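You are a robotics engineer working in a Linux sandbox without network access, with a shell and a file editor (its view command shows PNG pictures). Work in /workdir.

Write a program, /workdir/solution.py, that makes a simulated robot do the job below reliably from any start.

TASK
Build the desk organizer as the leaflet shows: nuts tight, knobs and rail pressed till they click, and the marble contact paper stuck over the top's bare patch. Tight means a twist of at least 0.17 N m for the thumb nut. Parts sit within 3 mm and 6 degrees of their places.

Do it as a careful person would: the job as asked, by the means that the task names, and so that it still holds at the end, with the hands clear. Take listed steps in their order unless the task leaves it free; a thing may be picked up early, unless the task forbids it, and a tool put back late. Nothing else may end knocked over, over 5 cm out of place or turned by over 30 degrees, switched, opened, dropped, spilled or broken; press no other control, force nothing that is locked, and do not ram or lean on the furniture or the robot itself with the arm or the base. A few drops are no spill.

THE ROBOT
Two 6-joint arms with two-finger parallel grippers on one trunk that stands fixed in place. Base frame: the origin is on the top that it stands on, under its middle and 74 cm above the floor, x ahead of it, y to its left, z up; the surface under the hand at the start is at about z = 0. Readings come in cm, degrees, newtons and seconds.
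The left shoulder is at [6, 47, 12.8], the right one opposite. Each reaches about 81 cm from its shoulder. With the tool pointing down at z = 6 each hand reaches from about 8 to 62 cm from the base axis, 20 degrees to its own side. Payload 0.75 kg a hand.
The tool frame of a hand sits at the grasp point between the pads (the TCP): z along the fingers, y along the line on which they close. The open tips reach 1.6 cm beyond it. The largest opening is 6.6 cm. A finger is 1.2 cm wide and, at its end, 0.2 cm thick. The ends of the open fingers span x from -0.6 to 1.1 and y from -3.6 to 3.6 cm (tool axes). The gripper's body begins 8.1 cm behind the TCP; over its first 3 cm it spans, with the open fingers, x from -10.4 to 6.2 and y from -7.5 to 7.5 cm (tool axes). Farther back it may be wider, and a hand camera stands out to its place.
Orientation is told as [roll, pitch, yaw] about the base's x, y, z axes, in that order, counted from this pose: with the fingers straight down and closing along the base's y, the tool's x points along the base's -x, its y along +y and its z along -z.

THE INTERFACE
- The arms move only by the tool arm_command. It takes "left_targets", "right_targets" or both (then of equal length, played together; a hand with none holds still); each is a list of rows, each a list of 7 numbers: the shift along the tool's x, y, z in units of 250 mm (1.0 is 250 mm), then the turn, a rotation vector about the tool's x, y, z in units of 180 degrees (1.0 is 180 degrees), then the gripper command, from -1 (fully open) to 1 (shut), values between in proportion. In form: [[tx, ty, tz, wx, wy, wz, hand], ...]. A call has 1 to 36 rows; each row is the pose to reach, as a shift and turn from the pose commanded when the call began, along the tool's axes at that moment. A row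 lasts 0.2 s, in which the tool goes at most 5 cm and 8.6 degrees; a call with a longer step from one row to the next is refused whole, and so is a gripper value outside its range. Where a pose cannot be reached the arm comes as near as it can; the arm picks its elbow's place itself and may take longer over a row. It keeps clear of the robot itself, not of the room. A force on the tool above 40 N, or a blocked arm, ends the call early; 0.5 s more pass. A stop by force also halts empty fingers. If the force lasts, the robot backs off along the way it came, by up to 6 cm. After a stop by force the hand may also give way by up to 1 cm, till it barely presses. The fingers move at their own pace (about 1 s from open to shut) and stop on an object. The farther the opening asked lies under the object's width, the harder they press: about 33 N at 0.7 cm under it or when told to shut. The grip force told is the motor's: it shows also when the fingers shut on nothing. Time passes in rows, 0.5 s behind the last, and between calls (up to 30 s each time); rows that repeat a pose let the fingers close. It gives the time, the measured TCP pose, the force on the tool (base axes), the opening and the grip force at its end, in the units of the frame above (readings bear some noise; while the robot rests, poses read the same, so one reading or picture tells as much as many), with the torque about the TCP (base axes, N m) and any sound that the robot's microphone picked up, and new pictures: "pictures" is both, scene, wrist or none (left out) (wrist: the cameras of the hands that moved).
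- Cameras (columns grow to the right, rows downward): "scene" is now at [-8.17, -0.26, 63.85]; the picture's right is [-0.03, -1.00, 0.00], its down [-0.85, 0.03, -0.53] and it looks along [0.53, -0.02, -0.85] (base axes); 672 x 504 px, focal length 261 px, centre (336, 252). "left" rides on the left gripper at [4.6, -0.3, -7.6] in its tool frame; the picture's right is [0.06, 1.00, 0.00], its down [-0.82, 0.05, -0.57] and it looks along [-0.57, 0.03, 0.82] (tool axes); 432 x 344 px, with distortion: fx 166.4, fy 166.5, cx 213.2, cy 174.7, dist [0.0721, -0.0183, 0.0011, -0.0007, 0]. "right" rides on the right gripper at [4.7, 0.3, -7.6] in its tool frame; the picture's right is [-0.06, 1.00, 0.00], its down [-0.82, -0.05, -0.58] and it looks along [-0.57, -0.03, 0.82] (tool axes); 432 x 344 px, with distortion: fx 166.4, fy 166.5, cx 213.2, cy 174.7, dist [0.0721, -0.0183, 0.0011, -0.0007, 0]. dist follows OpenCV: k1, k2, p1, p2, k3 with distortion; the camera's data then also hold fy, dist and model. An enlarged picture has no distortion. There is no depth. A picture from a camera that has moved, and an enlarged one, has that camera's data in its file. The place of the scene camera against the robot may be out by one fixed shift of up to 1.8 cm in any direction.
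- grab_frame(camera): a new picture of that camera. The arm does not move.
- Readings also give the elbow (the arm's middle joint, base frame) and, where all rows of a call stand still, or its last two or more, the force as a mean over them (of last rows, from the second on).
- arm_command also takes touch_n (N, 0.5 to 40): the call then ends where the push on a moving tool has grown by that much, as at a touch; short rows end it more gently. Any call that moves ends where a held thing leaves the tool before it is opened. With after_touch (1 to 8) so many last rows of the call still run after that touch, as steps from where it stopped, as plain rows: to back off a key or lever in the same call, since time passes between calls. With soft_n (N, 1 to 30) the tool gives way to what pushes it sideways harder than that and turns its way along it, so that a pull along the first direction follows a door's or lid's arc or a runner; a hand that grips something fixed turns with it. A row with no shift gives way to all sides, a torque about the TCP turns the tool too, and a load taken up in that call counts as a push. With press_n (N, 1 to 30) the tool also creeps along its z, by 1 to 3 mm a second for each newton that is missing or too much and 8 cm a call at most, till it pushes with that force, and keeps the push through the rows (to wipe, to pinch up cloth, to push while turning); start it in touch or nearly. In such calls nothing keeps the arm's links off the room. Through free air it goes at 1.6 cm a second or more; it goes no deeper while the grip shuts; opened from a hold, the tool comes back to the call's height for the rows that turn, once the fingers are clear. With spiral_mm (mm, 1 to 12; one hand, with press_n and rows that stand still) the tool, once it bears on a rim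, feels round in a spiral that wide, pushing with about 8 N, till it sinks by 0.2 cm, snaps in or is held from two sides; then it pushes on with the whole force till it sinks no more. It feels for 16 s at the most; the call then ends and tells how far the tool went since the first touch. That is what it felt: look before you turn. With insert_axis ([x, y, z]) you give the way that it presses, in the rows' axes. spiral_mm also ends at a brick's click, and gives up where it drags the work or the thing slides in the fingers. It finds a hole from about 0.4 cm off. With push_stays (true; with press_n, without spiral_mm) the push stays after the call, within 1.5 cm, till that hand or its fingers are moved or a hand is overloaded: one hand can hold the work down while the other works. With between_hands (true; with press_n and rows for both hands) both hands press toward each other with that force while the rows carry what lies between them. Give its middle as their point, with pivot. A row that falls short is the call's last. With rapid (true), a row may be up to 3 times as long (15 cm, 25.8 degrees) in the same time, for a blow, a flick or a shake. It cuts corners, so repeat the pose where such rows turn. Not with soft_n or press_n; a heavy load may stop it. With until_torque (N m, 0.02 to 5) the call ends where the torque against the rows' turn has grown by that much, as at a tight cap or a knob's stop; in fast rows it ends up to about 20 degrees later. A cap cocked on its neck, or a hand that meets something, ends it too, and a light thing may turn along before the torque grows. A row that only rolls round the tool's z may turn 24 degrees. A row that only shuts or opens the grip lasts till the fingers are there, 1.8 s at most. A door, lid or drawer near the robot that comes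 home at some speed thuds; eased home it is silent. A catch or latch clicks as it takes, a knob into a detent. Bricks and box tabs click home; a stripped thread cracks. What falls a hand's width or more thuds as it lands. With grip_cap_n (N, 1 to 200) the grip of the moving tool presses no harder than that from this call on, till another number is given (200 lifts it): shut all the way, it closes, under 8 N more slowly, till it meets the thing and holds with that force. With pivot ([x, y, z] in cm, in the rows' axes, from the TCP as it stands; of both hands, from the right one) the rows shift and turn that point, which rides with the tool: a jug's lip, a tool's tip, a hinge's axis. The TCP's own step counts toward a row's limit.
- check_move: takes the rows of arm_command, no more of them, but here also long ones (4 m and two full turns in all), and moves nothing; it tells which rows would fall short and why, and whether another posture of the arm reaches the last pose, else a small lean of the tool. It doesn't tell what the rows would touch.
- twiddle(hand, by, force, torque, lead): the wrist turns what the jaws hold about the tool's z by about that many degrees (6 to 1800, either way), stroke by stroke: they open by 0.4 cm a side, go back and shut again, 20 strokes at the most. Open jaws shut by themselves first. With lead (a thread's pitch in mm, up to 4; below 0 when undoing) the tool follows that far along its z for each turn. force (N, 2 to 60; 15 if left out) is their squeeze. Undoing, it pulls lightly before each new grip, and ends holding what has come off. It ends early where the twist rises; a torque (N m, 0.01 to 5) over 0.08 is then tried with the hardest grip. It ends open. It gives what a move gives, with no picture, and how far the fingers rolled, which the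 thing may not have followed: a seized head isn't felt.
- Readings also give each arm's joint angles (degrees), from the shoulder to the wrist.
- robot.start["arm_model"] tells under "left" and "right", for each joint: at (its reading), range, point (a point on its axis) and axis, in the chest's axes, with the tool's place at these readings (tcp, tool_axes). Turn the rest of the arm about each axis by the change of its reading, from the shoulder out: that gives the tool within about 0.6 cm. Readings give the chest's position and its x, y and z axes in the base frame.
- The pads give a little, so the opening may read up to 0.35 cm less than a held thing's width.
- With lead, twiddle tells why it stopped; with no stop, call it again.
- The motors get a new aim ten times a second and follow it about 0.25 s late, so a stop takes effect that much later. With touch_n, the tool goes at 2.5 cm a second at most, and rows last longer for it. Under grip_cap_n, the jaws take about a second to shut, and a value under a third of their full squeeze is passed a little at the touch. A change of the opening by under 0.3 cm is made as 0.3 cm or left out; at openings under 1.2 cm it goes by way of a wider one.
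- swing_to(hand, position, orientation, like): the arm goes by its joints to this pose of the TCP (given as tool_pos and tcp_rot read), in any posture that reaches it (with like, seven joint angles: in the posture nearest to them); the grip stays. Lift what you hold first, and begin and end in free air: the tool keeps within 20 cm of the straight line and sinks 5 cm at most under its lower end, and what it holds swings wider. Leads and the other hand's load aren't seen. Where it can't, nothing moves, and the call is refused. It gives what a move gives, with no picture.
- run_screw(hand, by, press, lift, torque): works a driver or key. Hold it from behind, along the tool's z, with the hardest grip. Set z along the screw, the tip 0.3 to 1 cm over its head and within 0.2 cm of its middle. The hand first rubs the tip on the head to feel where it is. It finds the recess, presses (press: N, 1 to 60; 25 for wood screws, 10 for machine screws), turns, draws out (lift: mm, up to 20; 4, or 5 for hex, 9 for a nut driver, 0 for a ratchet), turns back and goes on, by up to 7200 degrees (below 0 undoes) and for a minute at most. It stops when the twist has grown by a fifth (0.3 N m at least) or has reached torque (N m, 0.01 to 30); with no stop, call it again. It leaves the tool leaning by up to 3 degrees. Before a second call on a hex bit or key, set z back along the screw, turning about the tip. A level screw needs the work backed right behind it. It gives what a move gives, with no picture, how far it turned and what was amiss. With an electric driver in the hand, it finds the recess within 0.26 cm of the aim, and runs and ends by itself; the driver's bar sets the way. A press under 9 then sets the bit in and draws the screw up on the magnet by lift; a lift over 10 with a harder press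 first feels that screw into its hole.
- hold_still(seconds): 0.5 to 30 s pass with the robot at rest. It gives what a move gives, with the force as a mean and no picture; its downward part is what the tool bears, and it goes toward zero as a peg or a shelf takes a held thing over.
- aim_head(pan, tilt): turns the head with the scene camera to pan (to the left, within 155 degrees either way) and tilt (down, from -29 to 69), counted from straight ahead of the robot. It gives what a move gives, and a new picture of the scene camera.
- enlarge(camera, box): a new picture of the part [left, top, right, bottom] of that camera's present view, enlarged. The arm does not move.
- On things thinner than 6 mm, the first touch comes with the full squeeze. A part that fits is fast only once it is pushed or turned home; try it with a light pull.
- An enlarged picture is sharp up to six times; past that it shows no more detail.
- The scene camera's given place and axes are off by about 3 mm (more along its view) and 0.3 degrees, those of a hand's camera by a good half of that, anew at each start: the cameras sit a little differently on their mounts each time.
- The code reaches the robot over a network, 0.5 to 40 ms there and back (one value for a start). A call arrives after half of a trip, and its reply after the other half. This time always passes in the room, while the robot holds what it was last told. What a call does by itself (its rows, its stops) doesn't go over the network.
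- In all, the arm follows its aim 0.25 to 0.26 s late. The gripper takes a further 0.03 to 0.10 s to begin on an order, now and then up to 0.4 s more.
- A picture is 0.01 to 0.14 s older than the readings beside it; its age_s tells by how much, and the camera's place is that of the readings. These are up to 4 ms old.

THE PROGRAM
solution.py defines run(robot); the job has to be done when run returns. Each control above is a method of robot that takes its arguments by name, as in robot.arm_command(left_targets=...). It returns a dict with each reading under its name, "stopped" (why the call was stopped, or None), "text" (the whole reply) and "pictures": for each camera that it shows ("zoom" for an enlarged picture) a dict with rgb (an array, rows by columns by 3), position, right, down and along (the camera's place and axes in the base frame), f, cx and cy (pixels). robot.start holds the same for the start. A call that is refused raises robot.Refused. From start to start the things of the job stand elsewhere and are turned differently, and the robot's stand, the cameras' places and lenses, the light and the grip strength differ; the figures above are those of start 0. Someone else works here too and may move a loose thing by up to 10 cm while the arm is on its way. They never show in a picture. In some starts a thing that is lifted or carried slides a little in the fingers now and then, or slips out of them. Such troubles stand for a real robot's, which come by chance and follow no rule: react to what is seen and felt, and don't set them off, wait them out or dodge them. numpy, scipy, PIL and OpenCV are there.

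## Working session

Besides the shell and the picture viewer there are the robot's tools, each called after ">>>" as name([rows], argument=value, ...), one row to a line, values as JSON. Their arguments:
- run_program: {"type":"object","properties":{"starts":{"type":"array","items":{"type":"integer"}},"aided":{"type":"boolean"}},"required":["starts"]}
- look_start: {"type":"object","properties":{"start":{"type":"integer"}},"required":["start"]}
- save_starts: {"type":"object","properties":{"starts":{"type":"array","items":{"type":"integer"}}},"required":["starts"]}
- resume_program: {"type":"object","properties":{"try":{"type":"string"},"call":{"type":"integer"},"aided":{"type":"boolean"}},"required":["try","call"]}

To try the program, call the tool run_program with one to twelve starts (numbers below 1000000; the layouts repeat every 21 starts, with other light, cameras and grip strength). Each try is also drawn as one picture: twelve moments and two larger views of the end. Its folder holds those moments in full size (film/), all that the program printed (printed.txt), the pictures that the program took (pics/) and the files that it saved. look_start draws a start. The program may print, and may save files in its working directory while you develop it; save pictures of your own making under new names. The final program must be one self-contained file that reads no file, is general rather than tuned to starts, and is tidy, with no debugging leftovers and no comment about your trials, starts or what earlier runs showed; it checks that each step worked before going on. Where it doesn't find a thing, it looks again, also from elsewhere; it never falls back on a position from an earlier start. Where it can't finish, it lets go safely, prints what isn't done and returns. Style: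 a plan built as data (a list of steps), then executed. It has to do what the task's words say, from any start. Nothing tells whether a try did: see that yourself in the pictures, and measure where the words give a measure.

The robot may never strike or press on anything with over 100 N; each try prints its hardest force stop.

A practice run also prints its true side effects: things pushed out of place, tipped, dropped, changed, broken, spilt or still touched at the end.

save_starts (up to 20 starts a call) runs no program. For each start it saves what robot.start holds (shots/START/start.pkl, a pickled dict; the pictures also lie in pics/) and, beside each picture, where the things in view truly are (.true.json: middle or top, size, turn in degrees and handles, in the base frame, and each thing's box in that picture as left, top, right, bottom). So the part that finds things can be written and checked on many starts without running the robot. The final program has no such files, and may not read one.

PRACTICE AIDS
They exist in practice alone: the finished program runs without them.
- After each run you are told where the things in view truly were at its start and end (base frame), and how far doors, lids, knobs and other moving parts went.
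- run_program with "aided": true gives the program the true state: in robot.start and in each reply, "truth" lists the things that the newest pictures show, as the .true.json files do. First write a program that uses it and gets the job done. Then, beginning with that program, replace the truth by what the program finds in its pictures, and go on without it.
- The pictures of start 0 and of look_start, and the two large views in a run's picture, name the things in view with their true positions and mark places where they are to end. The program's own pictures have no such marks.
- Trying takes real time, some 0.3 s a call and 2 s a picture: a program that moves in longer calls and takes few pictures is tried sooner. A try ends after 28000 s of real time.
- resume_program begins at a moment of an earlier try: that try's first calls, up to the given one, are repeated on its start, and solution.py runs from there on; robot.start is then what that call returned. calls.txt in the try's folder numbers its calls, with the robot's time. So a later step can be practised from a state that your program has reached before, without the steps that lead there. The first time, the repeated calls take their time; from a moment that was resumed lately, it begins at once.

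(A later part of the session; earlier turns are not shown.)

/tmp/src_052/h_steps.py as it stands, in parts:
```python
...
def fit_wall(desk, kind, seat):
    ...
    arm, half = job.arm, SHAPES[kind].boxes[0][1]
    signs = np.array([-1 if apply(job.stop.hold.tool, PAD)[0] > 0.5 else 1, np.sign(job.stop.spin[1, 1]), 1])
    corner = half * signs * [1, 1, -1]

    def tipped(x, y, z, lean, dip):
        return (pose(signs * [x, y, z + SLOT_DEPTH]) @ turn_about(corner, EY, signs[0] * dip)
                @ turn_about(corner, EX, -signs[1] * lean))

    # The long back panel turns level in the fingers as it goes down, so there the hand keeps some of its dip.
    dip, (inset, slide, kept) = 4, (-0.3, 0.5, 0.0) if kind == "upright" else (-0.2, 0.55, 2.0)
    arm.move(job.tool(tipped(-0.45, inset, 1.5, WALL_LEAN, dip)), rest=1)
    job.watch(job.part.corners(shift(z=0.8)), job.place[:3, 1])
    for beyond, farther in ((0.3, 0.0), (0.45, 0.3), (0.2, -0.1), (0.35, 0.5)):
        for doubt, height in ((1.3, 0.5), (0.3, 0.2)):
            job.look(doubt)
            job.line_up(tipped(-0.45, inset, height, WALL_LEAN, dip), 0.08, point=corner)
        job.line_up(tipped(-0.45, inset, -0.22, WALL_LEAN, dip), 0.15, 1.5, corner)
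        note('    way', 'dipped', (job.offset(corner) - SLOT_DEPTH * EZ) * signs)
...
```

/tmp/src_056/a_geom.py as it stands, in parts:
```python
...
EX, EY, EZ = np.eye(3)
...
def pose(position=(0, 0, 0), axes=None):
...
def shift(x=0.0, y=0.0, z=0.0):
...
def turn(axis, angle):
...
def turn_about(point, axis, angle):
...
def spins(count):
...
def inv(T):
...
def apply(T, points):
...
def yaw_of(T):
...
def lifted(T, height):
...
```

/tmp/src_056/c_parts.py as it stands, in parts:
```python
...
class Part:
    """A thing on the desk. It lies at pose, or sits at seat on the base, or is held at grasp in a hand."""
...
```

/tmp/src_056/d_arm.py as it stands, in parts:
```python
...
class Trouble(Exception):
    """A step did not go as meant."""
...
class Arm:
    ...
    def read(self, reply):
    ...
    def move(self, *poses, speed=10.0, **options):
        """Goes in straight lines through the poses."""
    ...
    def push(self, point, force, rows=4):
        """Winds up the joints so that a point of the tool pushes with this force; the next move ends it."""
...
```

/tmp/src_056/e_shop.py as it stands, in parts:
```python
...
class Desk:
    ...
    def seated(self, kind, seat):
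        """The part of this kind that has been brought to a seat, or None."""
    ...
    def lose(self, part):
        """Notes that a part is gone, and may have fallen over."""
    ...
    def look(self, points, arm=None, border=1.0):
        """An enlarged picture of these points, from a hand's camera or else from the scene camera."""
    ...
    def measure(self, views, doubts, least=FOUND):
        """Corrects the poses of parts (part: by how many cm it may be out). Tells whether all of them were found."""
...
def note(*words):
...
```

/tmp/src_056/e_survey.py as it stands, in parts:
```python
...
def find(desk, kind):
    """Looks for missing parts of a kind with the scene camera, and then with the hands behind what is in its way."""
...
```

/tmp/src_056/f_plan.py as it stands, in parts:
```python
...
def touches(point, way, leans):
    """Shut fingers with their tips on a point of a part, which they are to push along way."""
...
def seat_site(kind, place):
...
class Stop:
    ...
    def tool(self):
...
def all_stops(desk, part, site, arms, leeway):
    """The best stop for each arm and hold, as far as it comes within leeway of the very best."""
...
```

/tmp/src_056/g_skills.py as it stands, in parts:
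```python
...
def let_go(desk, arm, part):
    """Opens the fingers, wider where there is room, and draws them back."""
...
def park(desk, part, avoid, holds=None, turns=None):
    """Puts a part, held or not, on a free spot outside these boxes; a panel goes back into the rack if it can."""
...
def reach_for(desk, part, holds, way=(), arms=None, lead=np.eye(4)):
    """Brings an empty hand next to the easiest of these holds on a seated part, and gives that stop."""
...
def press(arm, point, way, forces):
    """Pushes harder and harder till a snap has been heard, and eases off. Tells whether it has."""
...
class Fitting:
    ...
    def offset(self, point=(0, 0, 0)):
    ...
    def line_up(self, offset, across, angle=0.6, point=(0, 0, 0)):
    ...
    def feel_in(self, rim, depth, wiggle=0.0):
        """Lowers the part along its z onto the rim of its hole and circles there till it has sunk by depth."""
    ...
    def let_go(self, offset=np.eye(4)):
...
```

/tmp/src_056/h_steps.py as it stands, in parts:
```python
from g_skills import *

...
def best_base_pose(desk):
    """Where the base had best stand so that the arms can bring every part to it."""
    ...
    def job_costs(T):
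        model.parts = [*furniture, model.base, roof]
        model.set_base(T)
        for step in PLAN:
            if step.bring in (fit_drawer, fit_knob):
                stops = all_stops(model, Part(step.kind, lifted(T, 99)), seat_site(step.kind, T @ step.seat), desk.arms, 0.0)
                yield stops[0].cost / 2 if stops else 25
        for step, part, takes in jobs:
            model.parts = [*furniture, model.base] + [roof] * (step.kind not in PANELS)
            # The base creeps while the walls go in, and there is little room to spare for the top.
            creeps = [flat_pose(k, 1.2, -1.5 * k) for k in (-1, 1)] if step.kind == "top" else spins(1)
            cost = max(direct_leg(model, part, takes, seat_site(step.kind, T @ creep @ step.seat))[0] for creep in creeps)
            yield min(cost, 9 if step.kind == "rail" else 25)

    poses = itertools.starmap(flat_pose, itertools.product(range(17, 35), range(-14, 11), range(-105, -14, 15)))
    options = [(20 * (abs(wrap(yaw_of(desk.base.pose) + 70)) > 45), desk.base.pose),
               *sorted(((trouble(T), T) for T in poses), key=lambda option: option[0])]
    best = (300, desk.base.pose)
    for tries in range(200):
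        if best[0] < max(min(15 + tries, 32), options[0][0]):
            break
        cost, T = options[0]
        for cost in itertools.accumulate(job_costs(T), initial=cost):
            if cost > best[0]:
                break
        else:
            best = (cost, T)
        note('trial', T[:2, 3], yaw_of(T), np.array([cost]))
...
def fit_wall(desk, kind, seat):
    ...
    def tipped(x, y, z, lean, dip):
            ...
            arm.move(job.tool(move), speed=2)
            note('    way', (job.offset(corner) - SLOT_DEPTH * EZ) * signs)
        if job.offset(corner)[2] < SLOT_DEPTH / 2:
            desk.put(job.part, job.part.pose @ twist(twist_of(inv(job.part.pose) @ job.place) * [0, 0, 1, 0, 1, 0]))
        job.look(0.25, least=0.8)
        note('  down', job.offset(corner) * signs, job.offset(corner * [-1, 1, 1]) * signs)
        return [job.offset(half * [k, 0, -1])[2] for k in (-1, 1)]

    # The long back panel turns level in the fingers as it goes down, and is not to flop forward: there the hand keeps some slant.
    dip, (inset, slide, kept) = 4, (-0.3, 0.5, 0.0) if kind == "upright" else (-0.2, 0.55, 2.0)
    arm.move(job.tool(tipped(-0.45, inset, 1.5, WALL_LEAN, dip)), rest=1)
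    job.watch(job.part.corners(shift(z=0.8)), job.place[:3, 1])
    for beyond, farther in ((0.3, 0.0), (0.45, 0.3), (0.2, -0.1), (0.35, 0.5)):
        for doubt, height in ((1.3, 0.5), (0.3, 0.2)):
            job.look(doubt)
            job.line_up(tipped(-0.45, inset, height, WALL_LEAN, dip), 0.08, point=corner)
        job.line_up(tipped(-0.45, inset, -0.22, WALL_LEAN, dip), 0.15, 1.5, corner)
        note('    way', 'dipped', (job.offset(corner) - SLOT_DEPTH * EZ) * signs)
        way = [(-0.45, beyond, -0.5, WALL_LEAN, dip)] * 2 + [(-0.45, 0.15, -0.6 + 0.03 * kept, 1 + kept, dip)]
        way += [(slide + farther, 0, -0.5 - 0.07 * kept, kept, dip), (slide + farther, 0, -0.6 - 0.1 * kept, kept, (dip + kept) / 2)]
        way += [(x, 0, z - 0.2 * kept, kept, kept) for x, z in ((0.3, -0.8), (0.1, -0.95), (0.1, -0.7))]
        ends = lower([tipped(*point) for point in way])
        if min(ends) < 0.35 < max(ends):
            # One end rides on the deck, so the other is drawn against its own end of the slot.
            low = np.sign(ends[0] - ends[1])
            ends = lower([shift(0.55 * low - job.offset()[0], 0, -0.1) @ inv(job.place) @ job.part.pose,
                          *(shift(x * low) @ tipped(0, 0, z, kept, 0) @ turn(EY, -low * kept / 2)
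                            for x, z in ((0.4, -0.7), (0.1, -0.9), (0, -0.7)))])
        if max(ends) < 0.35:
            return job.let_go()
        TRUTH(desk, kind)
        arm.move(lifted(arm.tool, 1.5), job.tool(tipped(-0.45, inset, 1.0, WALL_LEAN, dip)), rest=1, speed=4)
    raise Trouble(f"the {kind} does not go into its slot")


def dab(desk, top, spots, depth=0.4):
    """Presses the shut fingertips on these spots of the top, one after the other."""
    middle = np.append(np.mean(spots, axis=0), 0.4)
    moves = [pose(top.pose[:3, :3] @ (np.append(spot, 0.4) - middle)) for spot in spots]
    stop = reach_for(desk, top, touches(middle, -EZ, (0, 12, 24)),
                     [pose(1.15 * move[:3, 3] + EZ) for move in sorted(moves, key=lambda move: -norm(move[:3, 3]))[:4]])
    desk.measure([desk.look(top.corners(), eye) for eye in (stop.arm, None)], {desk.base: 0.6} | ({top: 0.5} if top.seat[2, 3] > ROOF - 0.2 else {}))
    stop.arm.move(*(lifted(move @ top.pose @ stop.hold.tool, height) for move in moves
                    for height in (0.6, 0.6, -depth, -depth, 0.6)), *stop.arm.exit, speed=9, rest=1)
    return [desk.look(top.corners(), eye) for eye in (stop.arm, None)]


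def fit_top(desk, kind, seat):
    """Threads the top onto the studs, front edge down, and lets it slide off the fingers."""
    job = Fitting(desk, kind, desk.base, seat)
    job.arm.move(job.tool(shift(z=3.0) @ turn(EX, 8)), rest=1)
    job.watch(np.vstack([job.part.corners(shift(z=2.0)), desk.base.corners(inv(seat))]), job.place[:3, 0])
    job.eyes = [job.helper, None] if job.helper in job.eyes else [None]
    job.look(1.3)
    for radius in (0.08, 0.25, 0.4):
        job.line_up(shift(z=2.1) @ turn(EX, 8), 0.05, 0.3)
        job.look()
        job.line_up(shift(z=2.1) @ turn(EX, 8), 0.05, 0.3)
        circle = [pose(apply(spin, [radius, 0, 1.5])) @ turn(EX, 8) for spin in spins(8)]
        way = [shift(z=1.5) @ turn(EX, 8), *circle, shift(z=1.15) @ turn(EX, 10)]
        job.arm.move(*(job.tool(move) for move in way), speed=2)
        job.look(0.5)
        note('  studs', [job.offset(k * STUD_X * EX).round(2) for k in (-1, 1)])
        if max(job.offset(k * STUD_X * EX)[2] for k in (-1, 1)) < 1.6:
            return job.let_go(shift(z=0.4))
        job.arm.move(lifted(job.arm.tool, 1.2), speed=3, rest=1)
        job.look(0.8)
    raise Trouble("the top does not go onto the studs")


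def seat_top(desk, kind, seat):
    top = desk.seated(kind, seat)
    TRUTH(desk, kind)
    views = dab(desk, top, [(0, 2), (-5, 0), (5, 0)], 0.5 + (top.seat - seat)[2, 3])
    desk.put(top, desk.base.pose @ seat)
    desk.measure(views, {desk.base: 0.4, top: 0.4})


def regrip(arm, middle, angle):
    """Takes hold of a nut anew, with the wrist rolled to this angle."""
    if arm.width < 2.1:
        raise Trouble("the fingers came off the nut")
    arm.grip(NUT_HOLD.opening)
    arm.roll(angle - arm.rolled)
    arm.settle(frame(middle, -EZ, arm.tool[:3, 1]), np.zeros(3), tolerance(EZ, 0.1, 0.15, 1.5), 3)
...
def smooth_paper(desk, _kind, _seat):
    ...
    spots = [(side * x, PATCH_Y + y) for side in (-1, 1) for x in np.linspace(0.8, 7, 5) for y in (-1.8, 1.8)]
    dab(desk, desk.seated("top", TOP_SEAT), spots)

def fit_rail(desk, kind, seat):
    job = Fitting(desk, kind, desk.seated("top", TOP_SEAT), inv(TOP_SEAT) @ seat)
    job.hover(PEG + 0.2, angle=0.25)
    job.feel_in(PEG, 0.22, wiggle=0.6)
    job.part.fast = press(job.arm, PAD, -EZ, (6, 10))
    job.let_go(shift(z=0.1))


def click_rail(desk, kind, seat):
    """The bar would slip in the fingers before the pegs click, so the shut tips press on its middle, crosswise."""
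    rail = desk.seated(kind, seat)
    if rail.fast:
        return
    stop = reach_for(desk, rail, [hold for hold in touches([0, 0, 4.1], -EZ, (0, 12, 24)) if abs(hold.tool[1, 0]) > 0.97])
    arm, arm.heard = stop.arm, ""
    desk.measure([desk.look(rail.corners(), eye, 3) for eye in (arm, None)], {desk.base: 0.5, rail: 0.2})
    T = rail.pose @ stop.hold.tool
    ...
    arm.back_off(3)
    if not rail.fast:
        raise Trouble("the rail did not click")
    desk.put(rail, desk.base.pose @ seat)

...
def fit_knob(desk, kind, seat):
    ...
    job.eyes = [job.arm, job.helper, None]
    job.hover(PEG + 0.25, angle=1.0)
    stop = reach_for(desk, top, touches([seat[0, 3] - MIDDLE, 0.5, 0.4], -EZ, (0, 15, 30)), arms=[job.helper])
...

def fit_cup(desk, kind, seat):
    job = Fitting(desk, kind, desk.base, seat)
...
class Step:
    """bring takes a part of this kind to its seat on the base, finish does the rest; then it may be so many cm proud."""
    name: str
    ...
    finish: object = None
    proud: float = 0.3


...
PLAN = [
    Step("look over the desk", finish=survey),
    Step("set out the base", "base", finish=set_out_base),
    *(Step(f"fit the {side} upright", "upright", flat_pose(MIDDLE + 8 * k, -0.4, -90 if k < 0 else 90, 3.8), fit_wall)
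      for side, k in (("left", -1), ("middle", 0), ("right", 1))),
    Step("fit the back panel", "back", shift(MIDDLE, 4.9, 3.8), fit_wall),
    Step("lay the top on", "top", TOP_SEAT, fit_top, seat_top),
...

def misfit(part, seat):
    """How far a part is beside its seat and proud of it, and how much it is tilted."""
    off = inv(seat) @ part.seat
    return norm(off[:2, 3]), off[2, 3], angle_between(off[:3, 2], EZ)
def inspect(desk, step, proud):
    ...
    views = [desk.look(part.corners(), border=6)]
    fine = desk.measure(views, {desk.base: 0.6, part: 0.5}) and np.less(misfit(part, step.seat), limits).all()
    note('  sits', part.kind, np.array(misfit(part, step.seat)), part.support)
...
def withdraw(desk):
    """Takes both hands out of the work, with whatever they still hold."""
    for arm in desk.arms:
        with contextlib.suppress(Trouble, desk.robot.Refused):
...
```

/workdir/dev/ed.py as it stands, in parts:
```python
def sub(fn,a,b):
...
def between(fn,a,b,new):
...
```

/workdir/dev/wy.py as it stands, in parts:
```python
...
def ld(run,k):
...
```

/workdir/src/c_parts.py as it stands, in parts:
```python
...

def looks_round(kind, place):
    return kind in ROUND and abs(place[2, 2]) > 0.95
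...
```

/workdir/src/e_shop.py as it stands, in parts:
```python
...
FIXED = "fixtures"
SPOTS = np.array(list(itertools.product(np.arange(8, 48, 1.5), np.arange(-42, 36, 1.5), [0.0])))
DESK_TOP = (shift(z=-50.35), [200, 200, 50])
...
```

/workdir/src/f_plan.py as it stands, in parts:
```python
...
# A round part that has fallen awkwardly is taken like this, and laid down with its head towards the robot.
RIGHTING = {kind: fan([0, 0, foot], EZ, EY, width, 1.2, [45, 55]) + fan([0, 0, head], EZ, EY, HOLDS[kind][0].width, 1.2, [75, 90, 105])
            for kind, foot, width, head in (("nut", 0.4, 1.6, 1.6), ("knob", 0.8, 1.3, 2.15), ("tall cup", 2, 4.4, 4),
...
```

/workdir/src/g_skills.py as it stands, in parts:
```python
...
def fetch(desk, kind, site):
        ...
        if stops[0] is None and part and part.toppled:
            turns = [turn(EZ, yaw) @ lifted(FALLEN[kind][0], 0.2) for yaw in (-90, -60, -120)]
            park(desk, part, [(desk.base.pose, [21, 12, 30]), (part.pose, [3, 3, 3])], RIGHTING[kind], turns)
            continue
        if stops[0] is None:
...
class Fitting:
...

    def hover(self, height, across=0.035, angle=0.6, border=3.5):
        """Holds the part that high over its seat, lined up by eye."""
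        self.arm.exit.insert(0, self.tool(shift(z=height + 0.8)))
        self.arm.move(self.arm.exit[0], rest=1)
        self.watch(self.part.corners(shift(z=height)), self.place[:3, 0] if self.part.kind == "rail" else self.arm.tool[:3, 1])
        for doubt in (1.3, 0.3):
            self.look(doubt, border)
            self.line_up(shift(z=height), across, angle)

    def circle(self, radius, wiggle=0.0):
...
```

```bash
cd /workdir/dev; cat > /tmp/e.py <<'E'
from ed import *
# back: forward lean through its seat
sub('h_steps','''    # The long back panel turns level in the fingers as it goes down, and is not to flop forward: there the hand keeps some slant.
''','''    # The long back panel turns level in the fingers as it goes down, so there the hand keeps some of its dip.
''')
sub('h_steps','''[(-0.45, 0.15, -0.6 + 0.03 * kept, 1 + kept, dip)]''','''[(-0.45, 0.15, -0.6 + 0.03 * kept, 1, dip)]''')
sub('h_steps','''[(slide + farther, 0, -0.5 - 0.07 * kept, kept, dip), (slide + farther, 0, -0.6 - 0.1 * kept, kept, (dip + kept) / 2)]''','''[(slide + farther, 0, -0.5 - 0.07 * kept, 0, dip), (slide + farther, 0, -0.6 - 0.1 * kept, 0, (dip + kept) / 2)]''')
sub('h_steps','''[(x, 0, z - 0.2 * kept, kept, kept) for''','''[(x, 0, z - 0.2 * kept, rest, kept) for''')
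sub('h_steps','tipped(0, 0, z, kept, 0)','tipped(0, 0, z, rest, 0)')
sub('h_steps','''    dip, (inset, slide, kept) = 4, (-0.3, 0.5, 0.0) if kind == "upright" else (-0.2, 0.55, 2.0)
''','''    # It is left leaning a little towards the uprights, since nothing would keep it from sagging the other way.
    dip, (inset, slide, kept, rest) = 4, (-0.3, 0.5, 0.0, 0.0) if kind == "upright" else (-0.2, 0.55, 2.0, -1.5)
''')
sub('h_steps','''shift(MIDDLE, 4.9, 3.8), fit_wall)''','''shift(MIDDLE, 4.9, 3.8), fit_wall, sag=turn_about(-2.8 * EZ, EX, 3))''')
sub('h_steps','''    """bring takes a part of this kind to its seat on the base, finish does the rest; then it may be so many cm proud."""''',
'''    """bring takes a part of this kind to its seat on the base, and finish does the rest.
    The part is then expected to have sagged like this, and may be so many cm proud."""''')
sub('h_steps','''    proud: float = 0.3
''','''    sag: np.ndarray = field(default_factory=shift)
    proud: float = 0.3
''')
sub('h_steps','''def misfit(part, seat):
    """How far a part is beside its seat and proud of it, and how much it is tilted."""
    off = inv(seat) @ part.seat''','''def misfit(part, step):
    """How far a part is beside its seat and proud of it, and how much it is tilted."""
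    off = inv(step.seat @ step.sag) @ part.seat''')
s=open('/workdir/src/h_steps.py').read().replace('misfit(part, step.seat)','misfit(part, step)');open('/workdir/src/h_steps.py','w').write(s)
# top: rub instead of pressing
between('h_steps','def dab(','def fit_top(','''def stroke(desk, top, way, speed):
    """Leads the shut fingertips through these points, which count from the middle of the top's face."""
    middle = np.mean(way, axis=0) * [1, 1, 0]
    moves = [pose(top.pose[:3, :3] @ (point - middle)) for point in way]
    corners = itertools.product(*zip(np.min(way, axis=0)[:2], np.max(way, axis=0)[:2]), [1])
    stop = reach_for(desk, top, touches(middle + 0.4 * EZ, -EZ, (0, 12, 24)),
                     [pose(1.15 * top.pose[:3, :3] @ (corner - middle)) for corner in corners])
    desk.measure([desk.look(top.corners(), eye) for eye in (stop.arm, None)], {desk.base: 0.6})
    stop.arm.move(*(move @ top.pose @ stop.hold.tool for move in moves), speed=speed)
    stop.arm.move(*stop.arm.exit)


''')
between('h_steps','def seat_top(','def regrip(','''def seat_top(desk, kind, seat):
    """Where the top hangs on a stud, the fingertips rub it round lightly till it drops; a hard push would skew the walls."""
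    top = desk.seated(kind, seat)
    desk.measure([desk.look(top.corners(), border=6)], {desk.base: 0.4, top: 0.5})
    for x in (-STUD_X, STUD_X):
        if apply(inv(seat) @ top.seat, x * EX)[2] > 0.4:
            circle = [apply(spin, [0.45, 0, -0.4]) for spin in spins(8)]
            stroke(desk, top, [[0.8 * x, 0, 0]] + np.array([EZ, -0.4 * EZ, *circle, *circle, EZ]), 4)
    desk.put(top, desk.base.pose @ seat)


''')
sub('h_steps','''    dab(desk, desk.seated("top", TOP_SEAT), spots)''','''    stroke(desk, desk.seated("top", TOP_SEAT), np.array([(*spot, z) for spot in spots for z in (0.6, 0.6, -0.4, -0.4, 0.6)]), 9)''')
# rail
between('h_steps','''    job.hover(PEG + 0.2, angle=0.25)''','def click_rail(','''    job.hover(PEG + 0.2, angle=0.25)
    for wiggle in (0.6, 1.2, 1.8):
        job.feel_in(PEG, 0.22, wiggle)
        job.look(0.5)
        note('  pegs', [job.offset(x * EX).round(2) for x in (-7, 7)])
        if max(job.offset(x * EX)[2] for x in (-7, 7)) < PEG - 0.12:
            job.part.fast = press(job.arm, PAD, -EZ, (6, 10))
            return job.let_go(shift(z=0.1))
        job.arm.move(lifted(job.arm.tool, 1.3), speed=3, rest=1)
        job.aim(PEG + 0.2, angle=0.25)
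    raise Trouble("the rail's pegs do not find their holes")


''')
sub('h_steps','''    if not rail.fast:
        raise Trouble("the rail did not click")''','''    if not rail.fast:
        rail.seat = None
        raise Trouble("the rail did not click")''')
sub('g_skills','''    def hover(self, height, across=0.035, angle=0.6, border=3.5):
        """Holds the part that high over its seat, lined up by eye."""
''','''    def aim(self, height, angle=0.6, border=3.5):
        """Lines the part up by eye, that high over its seat."""
        for doubt in (1.3, 0.3):
            self.look(doubt, border)
            self.line_up(shift(z=height), 0.035, angle)

    def hover(self, height, **options):
''')
sub('g_skills','''        for doubt in (1.3, 0.3):
            self.look(doubt, border)
            self.line_up(shift(z=height), across, angle)
''','''        self.aim(height, **options)
''')
# knob
between('h_steps','''    job.look()
    job.line_up(shift(z=PEG + 0.2), 0.035, 1.0)''','def fit_cup(','''    for forces in ((6, 10, 13, 15), (8, 13, 17, 20), (8, 13, 17, 20)):
        job.aim(PEG + 0.2, 1.0)
        job.feel_in(PEG, 0.2)
        peg, inward = job.part.grasp[:3, 3], -job.place[:3, 2]
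        if not press(job.arm, peg, inward, (3, 6, 8, 10, 12)):
            job.look()
            job.circle(0.25)
        if press(job.arm, peg, inward, forces):
            # One more push takes the drawer right home, and sets the back panel straight.
            for force in (10, 17, 17, 0):
                job.arm.push(peg, force * inward)
            job.part.fast = True
            job.let_go()
            return job.helper.move(*job.helper.exit)
        job.arm.move(job.tool(shift(z=PEG + 0.6)), speed=2, rest=1)
    raise Trouble("the knob did not click")


''')
sub('h_steps','''    job.hover(PEG + 0.25, angle=1.0)''','''    job.hover(PEG + 0.5, angle=1.0)''')
sub('h_steps','''    """Takes both hands out of the work, with whatever they still hold."""
    for arm in desk.arms:''','''    """Takes both hands out of the work, with whatever they still hold; one that holds the organizer down goes last."""
    for arm in sorted(desk.arms, key=lambda arm: not arm.held):''')
# righting
sub('c_parts','''def looks_round(''','''def resting(kind, attitude):
    """The pose in which a part, turned like this, touches the desk with its middle over the origin."""
    points = apply(attitude, SHAPES[kind].rows[:, 0])
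    return shift(*-points.mean(axis=0)[:2], -points[:, 2].min()) @ attitude


def looks_round(''')
sub('f_plan','[45, 55]) + fan','[30, 45, 55]) + fan')
sub('g_skills','''            turns = [turn(EZ, yaw) @ lifted(FALLEN[kind][0], 0.2) for yaw in (-90, -60, -120)]
            park(desk, part, [(desk.base.pose, [21, 12, 30]), (part.pose, [3, 3, 3])], RIGHTING[kind], turns)
''','''            turns = [turn(EZ, yaw) @ lifted(stance, 0.2) for stance in (FALLEN[kind][0], resting(kind, turn(EX, 105)))
                     for yaw in (-90, -60, -120)]
            park(desk, part, [(desk.base.pose, [21, 12, 30]), (part.pose, [3, 3, 3])], RIGHTING[kind], turns)
            desk.lose(part)
            find(desk, kind)
''')
sub('e_shop','np.arange(8, 48, 1.5), np.arange(-42, 36, 1.5)','np.arange(8, 57, 1.5), np.arange(-49.5, 36, 1.5)')
sub('h_steps','''        for step in PLAN:
            if step.bring in (fit_drawer, fit_knob):
                stops = all_stops(model, Part(step.kind, lifted(T, 99)), seat_site(step.kind, T @ step.seat), desk.arms, 0.0)
''','''        for step in PLAN:
            if step.bring in (start_nut, fit_drawer, fit_knob):
                place = T @ step.seat
                arms = [desk.left if place[1, 3] > roof.pose[1, 3] else desk.right] if step.kind == "nut" else desk.arms
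                stops = all_stops(model, Part(step.kind, lifted(T, 99)), seat_site(step.kind, place), arms, 0.0)
''')
sub('h_steps','max(min(15 + tries, 32), options[0][0])','max(min(16 + tries, 33), options[0][0])')
E
python3 - < /tmp/e.py; grep -n "^def shift" -A2 ../src/a_geom.py; cat > /tmp/k3.py <<'E'
import sys;R=sys.argv[1:];sys.argv=sys.argv[:1]+['0'];sys.path.insert(0,'/workdir/dev')
from wy import *
import time,h_steps,itertools
acc=itertools.accumulate;last=[]
def spy(g,initial):
    last.clear()
    def gg():
        for c in g: last.append(round(float(c)));yield c
    return acc(gg(),initial=initial)
h_steps.itertools=type('I',(),dict(accumulate=spy,starmap=itertools.starmap,product=itertools.product))
for run in R:
    rows=[]
    h_steps.note=lambda *w: rows.append((round(float(w[3][0])),w[1].round().tolist(),round(w[2]),list(last)))
    desk=ld(run,'s1');t=time.time();T=h_steps.best_base_pose(desk)
    print(run,T[:2,3],yaw_of(T),len(rows),round(time.time()-t))
    for r in rows[:4]+sorted([r for r in rows if len(r[3])>10])[:5]: print('  ',r)
E
python3 /tmp/k3.py 056_start53 056_start58 2>&1 | cut -c1-150 | tail -22
```

```text
60:def shift(x=0.0, y=0.0, z=0.0):
61-    return pose((x, y, z))
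62-
056_start53 [17.142 10.902] -89.99676203761081 5 22
   (20, [17.0, 11.0], -90, [0, 0, 0, 2, 0, 1, 1, 0, 2, 0, 1, 2, 9])
   (23, [30.0, 1.0], -90, [0, 0, 0, 0, 1, 1, 6, 0, 1, 4, 4])
   (25, [30.0, -2.0], -90, [0, 0, 0, 0, 1, 1, 6, 0, 2, 4, 5])
   (22, [28.0, 3.0], -90, [0, 0, 0, 0, 1, 2, 6, 0, 1, 4, 2])
   (20, [17.0, 11.0], -90, [0, 0, 0, 2, 0, 1, 1, 0, 2, 0, 1, 2, 9])
   (22, [28.0, 3.0], -90, [0, 0, 0, 0, 1, 2, 6, 0, 1, 4, 2])
   (23, [30.0, 1.0], -90, [0, 0, 0, 0, 1, 1, 6, 0, 1, 4, 4])
   (25, [30.0, -2.0], -90, [0, 0, 0, 0, 1, 1, 6, 0, 2, 4, 5])
056_start58 [ 26. -12.] -29.999999999999996 48 145
   (79, [23.0, 1.0], 87, [0, 0, 0, 1, 1, 1, 3, 1, 1, 0, 25, 25, 0])
   (86, [24.0, 1.0], -90, [0, 0, 1, 25, 1, 25, 2, 0, 1, 0, 25])
   (90, [24.0, -2.0], -90, [0, 0, 3, 25, 3, 25, 2, 0, 2, 0, 25])
   (85, [24.0, 4.0], -90, [0, 0, 0, 25, 1, 25, 2, 0, 1, 0, 25])
   (20, [26.0, -12.0], -30, [0, 0, 0, 0, 1, 1, 2, 1, 3, 0, 1, 1, 0])
   (41, [17.0, 10.0], -90, [0, 0, 0, 25, 0, 2, 1, 0, 1, 0, 3, 1, 0])
   (41, [20.0, 7.0], -105, [0, 0, 0, 3, 1, 1, 2, 0, 2, 0, 25, 1, 0])
   (42, [17.0, 6.0], -105, [0, 0, 0, 25, 1, 2, 2, 0, 1, 0, 4])
   (42, [18.0, 7.0], -90, [0, 0, 0, 25, 0, 2, 1, 0, 2, 0, 4, 1, 0])
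```

```bash
cd /workdir; ls; wc -l src/*.py; cat stub.py; df -h . | tail -1; ls runs | tail -30 | tr '\n' ' '
```

```text
cache
dev
m.png
m1.png
m2.png
mont.py
notes.sh
pics
runs
shots
solution.py
src
start0
stub.py
survey.py
   198 src/a_geom.py
   276 src/b_vision.py
   219 src/c_parts.py
   287 src/d_arm.py
   413 src/e_shop.py
   181 src/e_survey.py
   268 src/f_plan.py
   257 src/g_skills.py
   550 src/h_steps.py
  2649 total
import sys;sys.path.insert(0,'/workdir/dev')
from devrun import *
def run(robot): dev_run(robot)
/dev/vda        252G   31G   51G  38% /
052_start5 052_start9 053_start10 054_start0 054_start5 055_start16 055_start18 055_start2 055_start27 055_start28 055_start3 055_start31 055_start33 055_start34 055_start35 055_start40 055_start5 056_start42 056_start43 056_start46 056_start48 056_start50 056_start51 056_start53 056_start55 056_start57 056_start58 056_start59 056_start60 057_start48 
```

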